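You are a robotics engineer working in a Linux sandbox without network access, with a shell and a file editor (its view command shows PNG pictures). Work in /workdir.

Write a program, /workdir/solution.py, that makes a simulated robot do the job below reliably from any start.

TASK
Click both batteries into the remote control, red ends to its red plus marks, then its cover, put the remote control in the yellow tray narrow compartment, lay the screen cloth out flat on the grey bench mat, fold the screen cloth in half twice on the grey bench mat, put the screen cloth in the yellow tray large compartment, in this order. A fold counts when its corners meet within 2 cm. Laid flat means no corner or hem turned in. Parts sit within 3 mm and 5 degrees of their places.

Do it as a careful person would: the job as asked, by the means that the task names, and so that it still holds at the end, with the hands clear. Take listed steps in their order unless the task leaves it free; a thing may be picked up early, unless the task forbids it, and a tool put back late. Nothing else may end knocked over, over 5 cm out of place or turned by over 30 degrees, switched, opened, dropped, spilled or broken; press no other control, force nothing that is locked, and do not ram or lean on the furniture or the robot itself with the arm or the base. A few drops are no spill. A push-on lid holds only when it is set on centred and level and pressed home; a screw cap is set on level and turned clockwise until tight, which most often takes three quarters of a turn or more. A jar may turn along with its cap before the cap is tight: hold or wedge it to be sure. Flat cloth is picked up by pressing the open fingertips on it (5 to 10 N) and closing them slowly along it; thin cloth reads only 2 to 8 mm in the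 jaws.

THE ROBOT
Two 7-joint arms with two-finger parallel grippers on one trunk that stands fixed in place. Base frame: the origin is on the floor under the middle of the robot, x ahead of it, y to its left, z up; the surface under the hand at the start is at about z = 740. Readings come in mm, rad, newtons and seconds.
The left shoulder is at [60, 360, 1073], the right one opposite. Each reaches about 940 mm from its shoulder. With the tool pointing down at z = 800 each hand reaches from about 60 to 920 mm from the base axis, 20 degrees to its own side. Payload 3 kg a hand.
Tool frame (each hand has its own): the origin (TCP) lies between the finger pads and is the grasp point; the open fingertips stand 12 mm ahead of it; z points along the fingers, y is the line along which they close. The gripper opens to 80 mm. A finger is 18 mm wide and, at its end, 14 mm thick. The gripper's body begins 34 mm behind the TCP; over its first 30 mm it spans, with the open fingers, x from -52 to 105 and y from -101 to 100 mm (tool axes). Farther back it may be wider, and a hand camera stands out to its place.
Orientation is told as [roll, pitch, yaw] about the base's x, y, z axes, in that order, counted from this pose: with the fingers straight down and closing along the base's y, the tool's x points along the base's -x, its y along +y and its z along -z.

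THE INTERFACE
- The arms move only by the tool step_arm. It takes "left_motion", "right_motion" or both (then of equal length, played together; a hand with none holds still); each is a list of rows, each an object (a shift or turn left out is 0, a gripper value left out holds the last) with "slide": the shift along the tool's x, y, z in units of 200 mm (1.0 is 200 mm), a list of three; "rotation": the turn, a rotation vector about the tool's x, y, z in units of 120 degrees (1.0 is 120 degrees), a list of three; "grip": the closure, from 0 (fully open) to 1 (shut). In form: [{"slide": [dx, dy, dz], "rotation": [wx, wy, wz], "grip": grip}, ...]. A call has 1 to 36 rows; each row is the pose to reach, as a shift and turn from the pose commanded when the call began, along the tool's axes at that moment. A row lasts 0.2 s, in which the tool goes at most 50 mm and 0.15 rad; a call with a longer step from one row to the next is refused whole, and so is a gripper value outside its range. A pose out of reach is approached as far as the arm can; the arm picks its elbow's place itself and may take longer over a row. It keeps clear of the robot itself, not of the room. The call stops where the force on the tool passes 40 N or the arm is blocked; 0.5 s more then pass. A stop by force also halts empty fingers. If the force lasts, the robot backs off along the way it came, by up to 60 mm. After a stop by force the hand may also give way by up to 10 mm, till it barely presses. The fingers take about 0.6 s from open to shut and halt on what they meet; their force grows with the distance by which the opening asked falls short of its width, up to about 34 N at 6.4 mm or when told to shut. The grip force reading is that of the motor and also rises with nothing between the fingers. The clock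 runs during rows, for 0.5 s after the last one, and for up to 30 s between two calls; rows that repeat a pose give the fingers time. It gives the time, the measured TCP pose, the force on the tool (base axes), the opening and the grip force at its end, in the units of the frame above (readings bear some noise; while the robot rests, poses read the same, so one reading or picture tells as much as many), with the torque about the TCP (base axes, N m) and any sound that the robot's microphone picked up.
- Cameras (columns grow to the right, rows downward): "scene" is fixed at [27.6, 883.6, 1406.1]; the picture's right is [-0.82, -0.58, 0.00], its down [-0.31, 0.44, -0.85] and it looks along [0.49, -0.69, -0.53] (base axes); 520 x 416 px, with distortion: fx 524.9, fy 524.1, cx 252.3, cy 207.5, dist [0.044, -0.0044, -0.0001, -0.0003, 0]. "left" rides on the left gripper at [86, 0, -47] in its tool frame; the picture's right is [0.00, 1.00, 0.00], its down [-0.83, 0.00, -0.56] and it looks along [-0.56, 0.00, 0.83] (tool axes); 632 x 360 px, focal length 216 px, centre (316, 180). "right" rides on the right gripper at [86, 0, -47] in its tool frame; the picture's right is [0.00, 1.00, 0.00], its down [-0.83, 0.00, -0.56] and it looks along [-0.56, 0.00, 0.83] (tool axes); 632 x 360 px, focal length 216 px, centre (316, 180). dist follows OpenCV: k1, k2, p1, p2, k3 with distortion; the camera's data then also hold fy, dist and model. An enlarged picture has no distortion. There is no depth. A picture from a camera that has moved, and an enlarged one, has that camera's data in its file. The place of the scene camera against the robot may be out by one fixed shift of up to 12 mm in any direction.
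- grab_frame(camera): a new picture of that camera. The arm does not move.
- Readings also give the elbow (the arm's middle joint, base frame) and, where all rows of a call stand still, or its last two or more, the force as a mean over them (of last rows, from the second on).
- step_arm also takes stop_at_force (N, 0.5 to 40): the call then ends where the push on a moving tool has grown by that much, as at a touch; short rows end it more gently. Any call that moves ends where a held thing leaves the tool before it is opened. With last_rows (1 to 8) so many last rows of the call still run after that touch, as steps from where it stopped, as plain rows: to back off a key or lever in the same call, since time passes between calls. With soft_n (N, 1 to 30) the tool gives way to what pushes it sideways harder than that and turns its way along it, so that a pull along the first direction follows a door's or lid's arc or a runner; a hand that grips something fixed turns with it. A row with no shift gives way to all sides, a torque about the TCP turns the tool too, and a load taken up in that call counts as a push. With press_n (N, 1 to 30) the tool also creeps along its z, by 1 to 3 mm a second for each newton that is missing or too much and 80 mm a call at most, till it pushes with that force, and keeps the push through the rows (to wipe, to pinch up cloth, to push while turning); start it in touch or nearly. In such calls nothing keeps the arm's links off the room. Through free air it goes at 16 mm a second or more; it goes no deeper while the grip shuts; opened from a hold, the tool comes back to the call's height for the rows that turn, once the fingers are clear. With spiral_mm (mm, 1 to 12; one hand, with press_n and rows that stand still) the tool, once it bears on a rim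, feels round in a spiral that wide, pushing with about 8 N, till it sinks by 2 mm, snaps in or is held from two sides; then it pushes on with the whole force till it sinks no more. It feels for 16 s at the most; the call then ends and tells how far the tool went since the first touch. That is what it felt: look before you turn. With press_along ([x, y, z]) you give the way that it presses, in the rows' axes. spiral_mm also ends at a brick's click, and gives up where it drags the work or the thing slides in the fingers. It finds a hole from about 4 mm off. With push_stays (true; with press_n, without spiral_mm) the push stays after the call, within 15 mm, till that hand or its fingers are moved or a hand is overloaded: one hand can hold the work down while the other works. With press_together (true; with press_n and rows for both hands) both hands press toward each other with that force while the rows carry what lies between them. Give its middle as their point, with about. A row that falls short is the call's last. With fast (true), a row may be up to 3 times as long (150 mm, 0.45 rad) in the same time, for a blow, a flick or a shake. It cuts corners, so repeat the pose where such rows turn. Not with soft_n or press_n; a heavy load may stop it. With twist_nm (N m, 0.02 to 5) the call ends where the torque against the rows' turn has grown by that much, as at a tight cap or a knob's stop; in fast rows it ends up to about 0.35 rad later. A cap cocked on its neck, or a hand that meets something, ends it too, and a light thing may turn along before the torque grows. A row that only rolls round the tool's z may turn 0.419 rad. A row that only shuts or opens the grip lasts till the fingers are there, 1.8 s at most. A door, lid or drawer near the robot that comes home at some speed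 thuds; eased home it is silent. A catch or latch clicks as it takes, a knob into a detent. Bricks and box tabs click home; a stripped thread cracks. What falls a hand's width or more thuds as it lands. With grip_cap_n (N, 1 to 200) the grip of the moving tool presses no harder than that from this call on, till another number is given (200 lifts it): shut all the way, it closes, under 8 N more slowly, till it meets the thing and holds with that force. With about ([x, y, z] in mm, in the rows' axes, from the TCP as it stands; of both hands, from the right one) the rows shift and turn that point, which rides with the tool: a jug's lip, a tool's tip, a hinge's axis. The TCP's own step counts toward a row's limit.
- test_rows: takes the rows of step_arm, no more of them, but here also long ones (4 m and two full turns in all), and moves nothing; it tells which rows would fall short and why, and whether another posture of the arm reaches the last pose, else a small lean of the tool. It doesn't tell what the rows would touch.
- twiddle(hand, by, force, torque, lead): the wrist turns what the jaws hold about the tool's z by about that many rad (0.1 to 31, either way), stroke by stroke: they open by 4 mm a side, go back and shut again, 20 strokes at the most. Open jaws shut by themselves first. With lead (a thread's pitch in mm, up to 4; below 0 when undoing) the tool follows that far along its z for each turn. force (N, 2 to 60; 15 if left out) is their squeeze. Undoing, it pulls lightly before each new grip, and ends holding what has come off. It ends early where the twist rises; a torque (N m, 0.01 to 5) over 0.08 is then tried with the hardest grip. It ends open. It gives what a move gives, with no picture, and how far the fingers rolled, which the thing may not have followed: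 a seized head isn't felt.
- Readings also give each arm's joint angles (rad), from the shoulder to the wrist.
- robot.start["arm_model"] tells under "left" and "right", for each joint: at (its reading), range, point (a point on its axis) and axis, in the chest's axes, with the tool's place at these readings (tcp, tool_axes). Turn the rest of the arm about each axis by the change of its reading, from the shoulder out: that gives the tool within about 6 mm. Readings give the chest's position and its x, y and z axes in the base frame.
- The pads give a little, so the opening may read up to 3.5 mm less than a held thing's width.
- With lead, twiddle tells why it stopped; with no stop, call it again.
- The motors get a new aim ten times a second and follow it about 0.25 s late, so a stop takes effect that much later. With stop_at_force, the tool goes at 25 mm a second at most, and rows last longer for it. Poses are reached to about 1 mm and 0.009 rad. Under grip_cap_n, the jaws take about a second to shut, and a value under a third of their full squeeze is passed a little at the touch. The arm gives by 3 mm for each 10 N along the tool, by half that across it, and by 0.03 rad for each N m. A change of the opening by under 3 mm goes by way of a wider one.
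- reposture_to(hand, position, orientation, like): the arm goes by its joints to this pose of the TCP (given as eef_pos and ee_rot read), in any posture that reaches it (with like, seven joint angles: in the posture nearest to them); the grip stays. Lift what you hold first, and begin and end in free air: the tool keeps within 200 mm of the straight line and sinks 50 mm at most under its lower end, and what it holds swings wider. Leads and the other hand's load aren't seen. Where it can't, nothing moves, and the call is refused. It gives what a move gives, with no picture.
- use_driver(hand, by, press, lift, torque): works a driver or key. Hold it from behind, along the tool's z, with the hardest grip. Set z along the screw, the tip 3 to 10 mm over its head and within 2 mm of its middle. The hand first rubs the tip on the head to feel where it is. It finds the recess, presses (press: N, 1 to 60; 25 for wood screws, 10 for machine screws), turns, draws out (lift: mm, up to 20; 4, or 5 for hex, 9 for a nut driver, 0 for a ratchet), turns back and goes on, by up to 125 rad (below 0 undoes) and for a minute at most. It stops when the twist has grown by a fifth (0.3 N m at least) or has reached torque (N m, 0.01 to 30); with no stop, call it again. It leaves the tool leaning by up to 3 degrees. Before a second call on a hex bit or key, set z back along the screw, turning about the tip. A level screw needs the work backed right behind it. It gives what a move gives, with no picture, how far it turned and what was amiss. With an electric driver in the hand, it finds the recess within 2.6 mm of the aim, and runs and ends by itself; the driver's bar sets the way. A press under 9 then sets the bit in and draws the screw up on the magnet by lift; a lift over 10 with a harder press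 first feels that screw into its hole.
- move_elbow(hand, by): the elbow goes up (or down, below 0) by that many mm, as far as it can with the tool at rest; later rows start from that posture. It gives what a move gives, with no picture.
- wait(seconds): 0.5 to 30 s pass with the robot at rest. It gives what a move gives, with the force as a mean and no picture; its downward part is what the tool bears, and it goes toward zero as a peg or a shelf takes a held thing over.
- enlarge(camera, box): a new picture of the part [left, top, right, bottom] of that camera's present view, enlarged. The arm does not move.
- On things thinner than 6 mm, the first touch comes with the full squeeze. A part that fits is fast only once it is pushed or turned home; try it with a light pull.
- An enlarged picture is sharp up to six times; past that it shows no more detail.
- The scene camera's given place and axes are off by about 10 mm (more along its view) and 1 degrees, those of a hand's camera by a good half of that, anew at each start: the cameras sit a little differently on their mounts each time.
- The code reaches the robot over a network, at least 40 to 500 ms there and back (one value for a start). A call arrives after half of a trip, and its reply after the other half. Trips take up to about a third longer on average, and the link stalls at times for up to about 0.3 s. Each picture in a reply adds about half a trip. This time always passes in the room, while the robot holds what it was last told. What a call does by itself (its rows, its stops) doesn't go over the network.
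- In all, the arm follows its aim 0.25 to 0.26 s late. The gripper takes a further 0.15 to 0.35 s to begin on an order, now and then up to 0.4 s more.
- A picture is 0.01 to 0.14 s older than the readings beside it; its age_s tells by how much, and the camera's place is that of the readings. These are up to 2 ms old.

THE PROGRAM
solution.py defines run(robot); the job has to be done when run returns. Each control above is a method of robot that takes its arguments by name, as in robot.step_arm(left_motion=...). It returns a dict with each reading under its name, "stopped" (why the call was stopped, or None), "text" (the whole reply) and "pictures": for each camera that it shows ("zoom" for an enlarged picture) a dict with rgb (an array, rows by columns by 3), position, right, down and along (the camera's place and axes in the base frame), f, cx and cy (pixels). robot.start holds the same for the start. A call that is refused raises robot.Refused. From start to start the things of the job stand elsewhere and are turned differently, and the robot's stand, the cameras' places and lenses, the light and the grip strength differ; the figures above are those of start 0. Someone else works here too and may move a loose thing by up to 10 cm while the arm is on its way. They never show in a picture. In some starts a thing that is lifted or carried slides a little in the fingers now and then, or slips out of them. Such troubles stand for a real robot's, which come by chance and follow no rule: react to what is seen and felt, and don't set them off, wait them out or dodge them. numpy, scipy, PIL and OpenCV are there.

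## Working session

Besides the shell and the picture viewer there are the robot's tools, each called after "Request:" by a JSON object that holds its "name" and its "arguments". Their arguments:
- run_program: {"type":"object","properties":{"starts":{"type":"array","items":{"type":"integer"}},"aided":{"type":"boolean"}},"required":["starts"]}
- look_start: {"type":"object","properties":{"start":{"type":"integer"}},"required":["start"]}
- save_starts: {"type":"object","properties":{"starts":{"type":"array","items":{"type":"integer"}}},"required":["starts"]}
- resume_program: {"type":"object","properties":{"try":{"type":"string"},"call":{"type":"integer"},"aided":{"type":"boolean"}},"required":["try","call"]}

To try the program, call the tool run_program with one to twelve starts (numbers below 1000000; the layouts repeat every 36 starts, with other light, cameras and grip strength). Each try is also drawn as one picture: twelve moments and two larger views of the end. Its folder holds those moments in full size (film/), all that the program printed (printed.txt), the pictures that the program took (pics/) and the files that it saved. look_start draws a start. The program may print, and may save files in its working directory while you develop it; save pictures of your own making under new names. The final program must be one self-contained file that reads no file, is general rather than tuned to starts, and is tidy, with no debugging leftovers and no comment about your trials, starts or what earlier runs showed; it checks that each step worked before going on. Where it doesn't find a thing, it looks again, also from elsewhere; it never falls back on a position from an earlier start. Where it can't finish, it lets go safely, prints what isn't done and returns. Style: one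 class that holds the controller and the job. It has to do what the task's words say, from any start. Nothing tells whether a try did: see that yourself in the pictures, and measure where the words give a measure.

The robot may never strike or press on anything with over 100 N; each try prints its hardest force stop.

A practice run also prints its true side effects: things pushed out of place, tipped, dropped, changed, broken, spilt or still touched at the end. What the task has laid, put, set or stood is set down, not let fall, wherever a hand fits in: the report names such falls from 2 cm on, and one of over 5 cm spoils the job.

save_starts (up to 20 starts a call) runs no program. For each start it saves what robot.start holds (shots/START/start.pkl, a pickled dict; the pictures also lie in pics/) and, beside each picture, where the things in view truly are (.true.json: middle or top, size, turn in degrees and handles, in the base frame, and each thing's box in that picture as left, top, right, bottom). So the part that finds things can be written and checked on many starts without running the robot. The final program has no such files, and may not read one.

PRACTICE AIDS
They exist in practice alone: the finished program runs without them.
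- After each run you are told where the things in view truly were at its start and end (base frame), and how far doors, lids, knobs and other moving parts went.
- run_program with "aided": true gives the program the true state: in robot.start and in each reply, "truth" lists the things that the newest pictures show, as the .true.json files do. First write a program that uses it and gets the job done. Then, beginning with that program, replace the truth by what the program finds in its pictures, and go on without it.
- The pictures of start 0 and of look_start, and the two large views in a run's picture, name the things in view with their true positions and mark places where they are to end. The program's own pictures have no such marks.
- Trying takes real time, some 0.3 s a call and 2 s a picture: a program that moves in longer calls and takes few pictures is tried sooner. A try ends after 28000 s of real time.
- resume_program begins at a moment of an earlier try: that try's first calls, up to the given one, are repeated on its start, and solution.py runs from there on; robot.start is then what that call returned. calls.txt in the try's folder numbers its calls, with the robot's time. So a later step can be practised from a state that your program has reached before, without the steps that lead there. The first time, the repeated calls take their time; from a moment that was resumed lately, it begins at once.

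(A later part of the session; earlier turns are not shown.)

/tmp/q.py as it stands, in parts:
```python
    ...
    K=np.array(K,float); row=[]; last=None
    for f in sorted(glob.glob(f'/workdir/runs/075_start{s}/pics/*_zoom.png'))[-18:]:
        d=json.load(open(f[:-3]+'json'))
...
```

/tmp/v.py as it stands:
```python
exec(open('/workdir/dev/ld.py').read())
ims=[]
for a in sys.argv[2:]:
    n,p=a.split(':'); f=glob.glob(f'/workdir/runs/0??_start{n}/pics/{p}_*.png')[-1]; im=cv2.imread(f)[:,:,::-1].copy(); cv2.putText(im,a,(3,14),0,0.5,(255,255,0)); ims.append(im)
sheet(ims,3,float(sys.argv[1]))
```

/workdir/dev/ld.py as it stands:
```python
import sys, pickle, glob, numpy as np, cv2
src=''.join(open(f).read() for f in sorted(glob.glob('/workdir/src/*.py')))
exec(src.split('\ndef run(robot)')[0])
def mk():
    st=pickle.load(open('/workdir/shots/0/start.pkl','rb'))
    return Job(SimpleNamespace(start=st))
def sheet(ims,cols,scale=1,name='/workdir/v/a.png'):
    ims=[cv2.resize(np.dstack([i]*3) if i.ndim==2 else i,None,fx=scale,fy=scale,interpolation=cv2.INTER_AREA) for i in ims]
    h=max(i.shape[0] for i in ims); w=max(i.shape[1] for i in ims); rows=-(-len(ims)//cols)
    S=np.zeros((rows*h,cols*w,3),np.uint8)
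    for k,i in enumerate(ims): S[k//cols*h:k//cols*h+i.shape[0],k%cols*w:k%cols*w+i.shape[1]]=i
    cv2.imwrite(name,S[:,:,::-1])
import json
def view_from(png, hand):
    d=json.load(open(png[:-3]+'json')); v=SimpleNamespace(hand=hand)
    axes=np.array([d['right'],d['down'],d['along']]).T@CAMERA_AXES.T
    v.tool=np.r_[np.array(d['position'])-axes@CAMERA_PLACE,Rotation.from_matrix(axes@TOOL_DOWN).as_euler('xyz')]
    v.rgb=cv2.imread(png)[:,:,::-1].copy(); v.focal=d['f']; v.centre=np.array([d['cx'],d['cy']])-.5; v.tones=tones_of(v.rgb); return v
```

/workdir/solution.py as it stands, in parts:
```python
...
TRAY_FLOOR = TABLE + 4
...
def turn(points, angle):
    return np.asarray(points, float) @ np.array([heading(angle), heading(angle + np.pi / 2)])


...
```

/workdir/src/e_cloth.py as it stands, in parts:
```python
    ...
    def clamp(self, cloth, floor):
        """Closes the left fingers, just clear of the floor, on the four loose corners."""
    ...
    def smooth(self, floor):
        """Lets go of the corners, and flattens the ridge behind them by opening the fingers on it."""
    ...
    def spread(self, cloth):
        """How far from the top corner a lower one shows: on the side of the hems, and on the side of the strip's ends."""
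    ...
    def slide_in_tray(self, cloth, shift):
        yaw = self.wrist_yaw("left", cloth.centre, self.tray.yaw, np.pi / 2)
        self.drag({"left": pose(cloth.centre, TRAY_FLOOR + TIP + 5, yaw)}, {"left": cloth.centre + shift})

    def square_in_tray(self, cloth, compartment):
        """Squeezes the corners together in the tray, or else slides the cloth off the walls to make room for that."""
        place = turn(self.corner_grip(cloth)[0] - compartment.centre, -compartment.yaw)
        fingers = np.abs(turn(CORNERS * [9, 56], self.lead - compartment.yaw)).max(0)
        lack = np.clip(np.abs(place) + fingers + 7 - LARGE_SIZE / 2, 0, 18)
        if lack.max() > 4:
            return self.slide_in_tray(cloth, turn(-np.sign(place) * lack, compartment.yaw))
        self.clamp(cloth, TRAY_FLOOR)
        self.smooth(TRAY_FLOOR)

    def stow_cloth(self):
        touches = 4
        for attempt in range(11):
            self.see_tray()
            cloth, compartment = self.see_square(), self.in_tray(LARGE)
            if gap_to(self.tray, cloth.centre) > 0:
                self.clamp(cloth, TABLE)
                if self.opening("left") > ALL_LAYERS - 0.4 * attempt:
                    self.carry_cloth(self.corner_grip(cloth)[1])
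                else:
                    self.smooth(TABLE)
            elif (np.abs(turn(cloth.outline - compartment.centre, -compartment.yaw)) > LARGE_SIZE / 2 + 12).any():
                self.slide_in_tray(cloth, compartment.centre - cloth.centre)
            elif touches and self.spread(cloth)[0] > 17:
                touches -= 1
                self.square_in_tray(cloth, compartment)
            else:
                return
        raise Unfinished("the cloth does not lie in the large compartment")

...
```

```bash
cd /workdir && cp solution.py solution_076.py && cat > /tmp/g.py <<'E'
import numpy as np
D={7924:[[527,289,745],[532,301,750],[530,306,746],[532,310,745]],
7963:[[635,320,745],[641,316,749],[639,321,745],[629,327,747]],
8002:[[516,312,745],[523,315,748],[519,318,745],[513,317,747]],
8041:[[533,345,750],[540,353,748],[538,355,747],[538,358,745]],
8080:[[568,341,748],[563,349,751],[559,350,750],[565,345,749]],
8119:[[499,274,749],[600,346,745],[579,338,745],[564,361,745]],
8157:[[594,302,745],[594,305,753],[590,307,747],[594,317,750]],
8196:[[569,328,745],[564,323,755],[567,321,749],[571,335,748]],
8236:[[570,394,745],[576,398,749],[575,402,745],[568,402,746]],
8276:[[493,333,745],[492,336,754],[491,337,750],[494,346,750]]}
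for s,K in D.items():
    K=np.array(K,float); d=np.linalg.norm(K[:,None]-K,axis=-1)
    print(s,'3D %.1f'%d.max())
E
python3 /tmp/g.py; sed -i 's/075_start/076_start/' /tmp/q.py; timeout 60 python3 /tmp/q.py; for s in 7924 8119; do ls runs/076_start$s/pics | grep png | tail -12 | tr '\n' ' '; echo; done
```

```text
7924 3D 21.6
7963 3D 16.4
8002 3D 10.2
8041 3D 14.8
8080 3D 12.9
8119 3D 124.1
8157 3D 15.8
8196 3D 15.6
8236 3D 9.4
8276 3D 14.0
243_left.png 244_right.png 257_zoom.png 276_zoom.png 278_zoom.png 280_zoom.png 301_zoom.png 303_zoom.png 312_zoom.png 314_zoom.png 319_zoom.png 326_zoom.png 
336_zoom.png 338_zoom.png 347_zoom.png 350_zoom.png 359_zoom.png 361_zoom.png 379_zoom.png 381_zoom.png 391_zoom.png 393_zoom.png 402_zoom.png 404_zoom.png 
```

View /workdir/v/a.png

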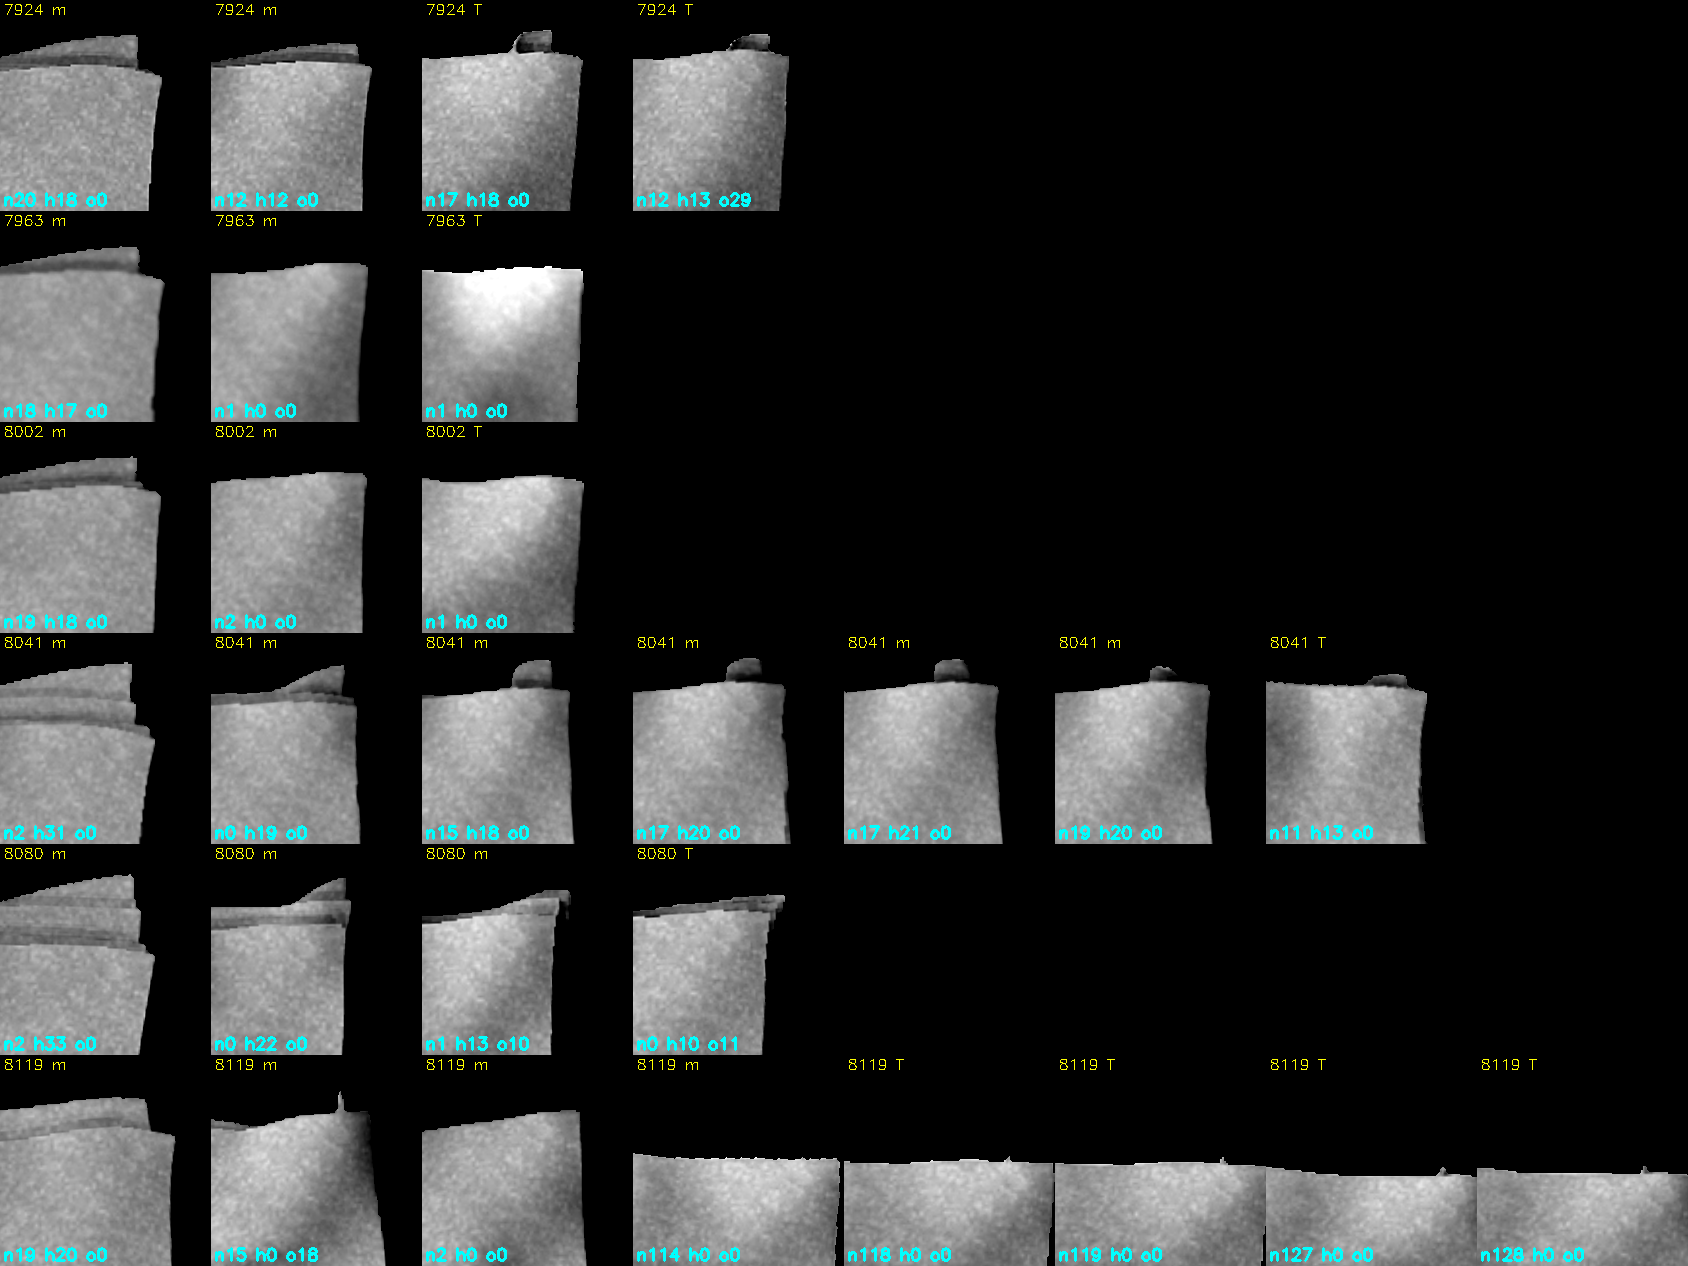

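```bash
cd /workdir && python3 /tmp/v.py 0.6 8119:338 8119:361 8119:404; for d in runs/076_start*; do echo $d $(stat -c %y $d/pics/$(ls $d/pics | head -1) | cut -c12-19) $(stat -c %y $d/pics/$(ls $d/pics | tail -1) | cut -c12-19) $(stat -c %y $d/film.png | cut -c12-19); done; for d in runs/074_start*; do tail -1 $d/log.txt | tr '\n' ' '; done; nproc; uptime
cp -r src src_076; python3 - <<'E'
p='src/e_cloth.py'; s=open(p).read()
def sub(a,b):
    global s
    assert s.count(a)==1,a
    s=s.replace(a,b)
sub('''"""Squeezes the corners together in the tray, or else slides the cloth off the walls to make room for that."""''',
    '''"""Squeezes the corners together in the tray and tells so, or else slides the cloth off the walls to make room for that."""''')
sub('''            return self.slide_in_tray(cloth, turn(-np.sign(place) * lack, compartment.yaw))
        self.clamp(cloth, TRAY_FLOOR)
        self.smooth(TRAY_FLOOR)
''','''            self.slide_in_tray(cloth, turn(-np.sign(place) * lack, compartment.yaw))
            return False
        self.clamp(cloth, TRAY_FLOOR)
        self.smooth(TRAY_FLOOR)
        return True
''')
sub("        touches = 4\n","        touches, squeeze_due = 4, False\n")
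sub('''            elif touches and self.spread(cloth)[0] > 17:
                touches -= 1
                self.square_in_tray(cloth, compartment)
''','''            elif touches and (squeeze_due or self.spread(cloth)[0] > 17):
                touches -= 1
                squeeze_due = not self.square_in_tray(cloth, compartment)
''')
open(p,'w').write(s)
E
cat src/*.py > solution.py; python3 -m py_compile solution.py; diff solution_076.py solution.py
```

```text
runs/076_start7924 00:00:00 00:00:00 00:00:00
runs/076_start7963 00:00:00 00:00:00 00:00:00
runs/076_start8002 00:00:00 00:00:00 00:00:00
runs/076_start8041 00:00:00 00:00:00 00:00:00
runs/076_start8080 00:00:00 00:00:00 00:00:00
runs/076_start8119 00:00:00 00:00:00 00:00:00
runs/076_start8157 00:00:00 00:00:00 00:00:00
runs/076_start8196 00:00:00 00:00:00 00:00:00
runs/076_start8236 00:00:00 00:00:00 00:00:00
runs/076_start8276 00:00:00 00:00:00 00:00:00
#312 withdraw t736 r1724 #292 withdraw t552 r1358 #254 withdraw t446 r1138 #401 withdraw t740 r1629 #260 withdraw t462 r1154 #297 withdraw t618 r1453 #446 withdraw t937 r1814 #350 withdraw t694 r1740 #388 withdraw t844 r2022 #283 withdraw t568 r1392 #359 withdraw t641 r1556 #290 withdraw t557 r1238 2
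 16:22:03 up 22:55,  0 users,  load average: 0.05, 0.03, 0.04
1249c1249
<         """Squeezes the corners together in the tray, or else slides the cloth off the walls to make room for that."""
---
>         """Squeezes the corners together in the tray and tells so, or else slides the cloth off the walls to make room for that."""
1254c1254,1255
<             return self.slide_in_tray(cloth, turn(-np.sign(place) * lack, compartment.yaw))
---
>             self.slide_in_tray(cloth, turn(-np.sign(place) * lack, compartment.yaw))
>             return False
1256a1258
>         return True
1259c1261
<         touches = 4
---
>         touches, squeeze_due = 4, False
1271c1273
<             elif touches and self.spread(cloth)[0] > 17:
---
>             elif touches and (squeeze_due or self.spread(cloth)[0] > 17):
1273c1275
<                 self.square_in_tray(cloth, compartment)
---
>                 squeeze_due = not self.square_in_tray(cloth, compartment)
```

View /workdir/v/a.png

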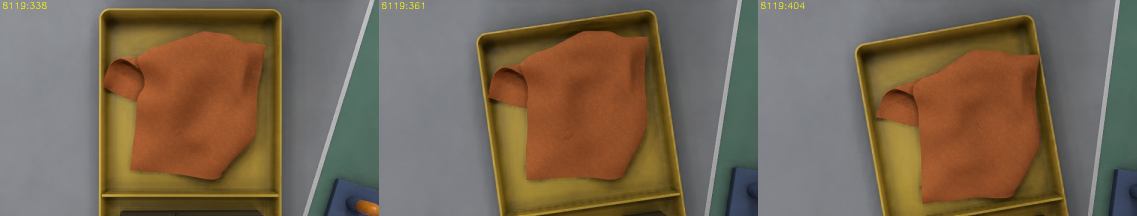

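Request:
{"name": "run_program", "arguments": {"starts": [8377,8423], "aided": false}}

```text
start 8377: the program ran to its end; ended at 510 s after 287 calls; force stops 0; side effects: none; picture: runs/077_start8377/film.png
truly, at the start (base frame, mm): remote control middle [434.0, -270.0, 761.0], turned 153.0 degrees; battery middle [410.0, -185.0, 755.0], turned 153.0 degrees; battery middle [426.0, -153.0, 755.0], turned -27.0 degrees; battery cover middle [516.0, -219.0, 757.0], turned 147.0 degrees; yellow tray narrow compartment top [562.0, 429.0, 744.0], turned -83.0 degrees; screen cloth middle [503.0, 58.0, 753.0], its own corners [[430.0, -82.0, 741.0], [627.0, -7.0, 741.0], [572.0, 183.0, 744.0], [367.0, 110.0, 742.0]], 43% lying open; grey bench mat top [480.0, 111.0, 740.0], turned 0.0 degrees; yellow tray large compartment top [410.0, 409.0, 744.0], turned -83.0 degrees; red loom middle [570.0, -436.0, 743.0]; yellow loom middle [670.0, -436.0, 743.0]; red plug middle [547.0, -518.0, 745.0], turned -85.0 degrees; red plug middle [593.0, -518.0, 745.0], turned -95.0 degrees; yellow plug middle [647.0, -518.0, 745.0], turned -76.0 degrees; remote board middle [453.0, -232.0, 745.0], turned 63.0 degrees; yellow plug middle [693.0, -518.0, 745.0], turned -109.0 degrees; yellow tray middle [454.0, 415.0, 752.0], turned -83.0 degrees
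truly, at the end (base frame, mm): remote control middle [563.0, 429.0, 757.0], turned 97.0 degrees; battery cover middle [570.0, 379.0, 762.0], turned 97.0 degrees; screen cloth middle [410.0, 407.0, 756.0], its own corners [[491.0, 355.0, 745.0], [486.0, 342.0, 757.0], [493.0, 353.0, 751.0], [489.0, 355.0, 750.0]], 23% lying open; grey bench mat top [480.0, 111.0, 740.0], turned 0.0 degrees; yellow tray large compartment top [410.0, 409.0, 744.0], turned -83.0 degrees; red plug middle [547.0, -518.0, 745.0], turned -85.0 degrees; control knob middle [597.0, 655.0, 756.0], turned -125.0 degrees; yellow tray middle [454.0, 415.0, 752.0], turned -83.0 degrees; control knob middle [595.0, 700.0, 756.0], turned -70.0 degrees; red plug middle [593.0, -518.0, 745.0], turned -95.0 degrees; smoothing capacitor middle [647.0, 685.0, 778.0], turned -90.0 degrees; fuse cap middle [647.0, 620.0, 761.0], turned -90.0 degrees; fittings board middle [625.0, 655.0, 750.0], turned -90.0 degrees; red loom middle [570.0, -436.0, 743.0]; yellow plug middle [647.0, -518.0, 745.0], turned -76.0 degrees; screening can middle [700.0, 607.0, 778.0], turned -90.0 degrees
The job is done.

start 8423: the program ran to its end; ended at 561 s after 262 calls; force stops 0; side effects: none; picture: runs/077_start8423/film.png
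truly, at the start (base frame, mm): remote control middle [456.0, -308.0, 761.0], turned -165.0 degrees; battery middle [381.0, -260.0, 755.0], turned -165.0 degrees; battery middle [372.0, -225.0, 755.0], turned 15.0 degrees; battery cover middle [483.0, -216.0, 757.0], turned -171.0 degrees; yellow tray narrow compartment top [591.0, 453.0, 744.0], turned -87.0 degrees; screen cloth middle [539.0, 72.0, 753.0], its own corners [[446.0, -55.0, 741.0], [652.0, -11.0, 741.0], [627.0, 186.0, 744.0], [413.0, 145.0, 742.0]], 43% lying open; grey bench mat top [480.0, 111.0, 740.0], turned 0.0 degrees; yellow tray large compartment top [438.0, 446.0, 744.0], turned -87.0 degrees; remote board middle [445.0, -267.0, 745.0], turned 105.0 degrees; red loom middle [570.0, -436.0, 743.0]; red plug middle [547.0, -518.0, 745.0], turned -85.0 degrees; red plug middle [593.0, -518.0, 745.0], turned -95.0 degrees; yellow loom middle [670.0, -436.0, 743.0]; yellow plug middle [647.0, -518.0, 745.0], turned -76.0 degrees; yellow plug middle [693.0, -518.0, 745.0], turned -109.0 degrees; yellow tray middle [482.0, 448.0, 752.0], turned -87.0 degrees
truly, at the end (base frame, mm): remote control middle [592.0, 454.0, 757.0], turned 93.0 degrees; battery cover middle [595.0, 404.0, 762.0], turned 93.0 degrees; yellow tray narrow compartment top [591.0, 453.0, 744.0], turned -87.0 degrees; screen cloth middle [447.0, 454.0, 755.0], its own corners [[500.0, 376.0, 745.0], [523.0, 380.0, 750.0], [522.0, 382.0, 745.0], [520.0, 387.0, 745.0]], 24% lying open; grey bench mat top [480.0, 111.0, 740.0], turned 0.0 degrees; yellow tray large compartment top [438.0, 446.0, 744.0], turned -87.0 degrees; pilot bulb middle [550.0, 610.0, 765.0], turned -90.0 degrees; red plug middle [547.0, -518.0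, 745.0], turned -85.0 degrees; yellow tray middle [482.0, 448.0, 752.0], turned -87.0 degrees; control knob middle [595.0, 610.0, 756.0], turned -40.0 degrees; control knob middle [597.0, 655.0, 756.0], turned -125.0 degrees; red plug middle [593.0, -518.0, 745.0], turned -95.0 degrees; smoothing capacitor middle [647.0, 685.0, 778.0], turned -90.0 degrees; fuse cap middle [647.0, 620.0, 761.0], turned -90.0 degrees; fittings board middle [625.0, 655.0, 750.0], turned -90.0 degrees; red loom middle [570.0, -436.0, 743.0]
The job is done.
```

```bash
cd /workdir && cat src/*.py | cmp - solution.py && echo same; python3 -c "
import numpy as np
for K in ([[491,355,745],[486,342,757],[493,353,751],[489,355,750]],[[500,376,745],[523,380,750],[522,382,745],[520,387,745]]):
    K=np.array(K,float); print(np.linalg.norm(K[:,None]-K,axis=-1).max().round(1))"
a=$(ls runs/077_start8377/pics | grep png | tail -1 | cut -c1-3); b=$(ls runs/077_start8423/pics | grep png | tail -1 | cut -c1-3); python3 /tmp/v.py 1.0 8377:$a 8423:$b
```

```text
same
18.4
23.9
```

View /workdir/v/a.png

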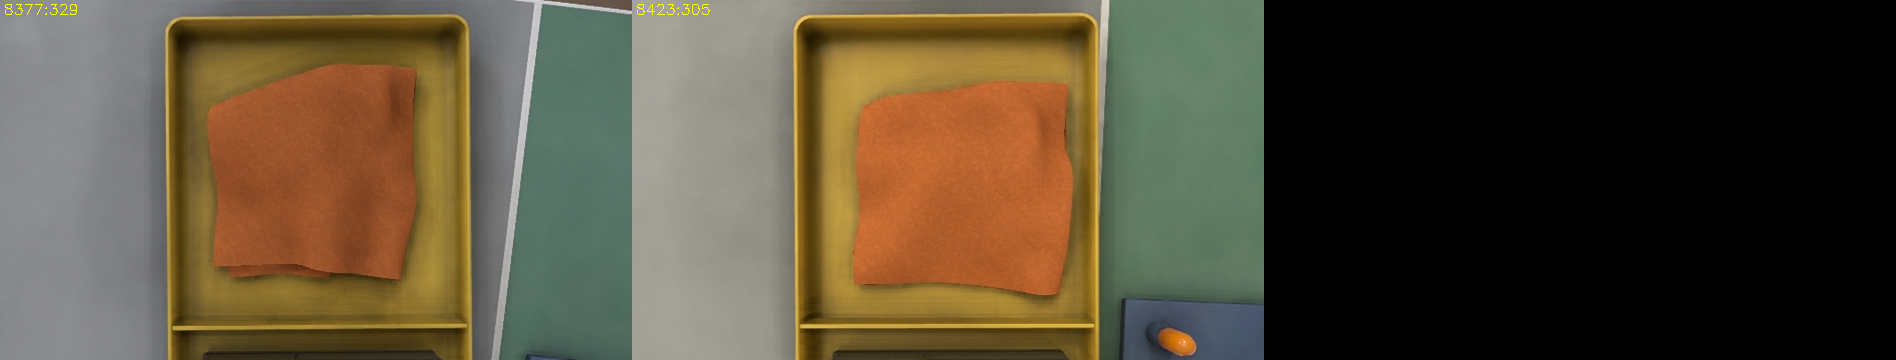

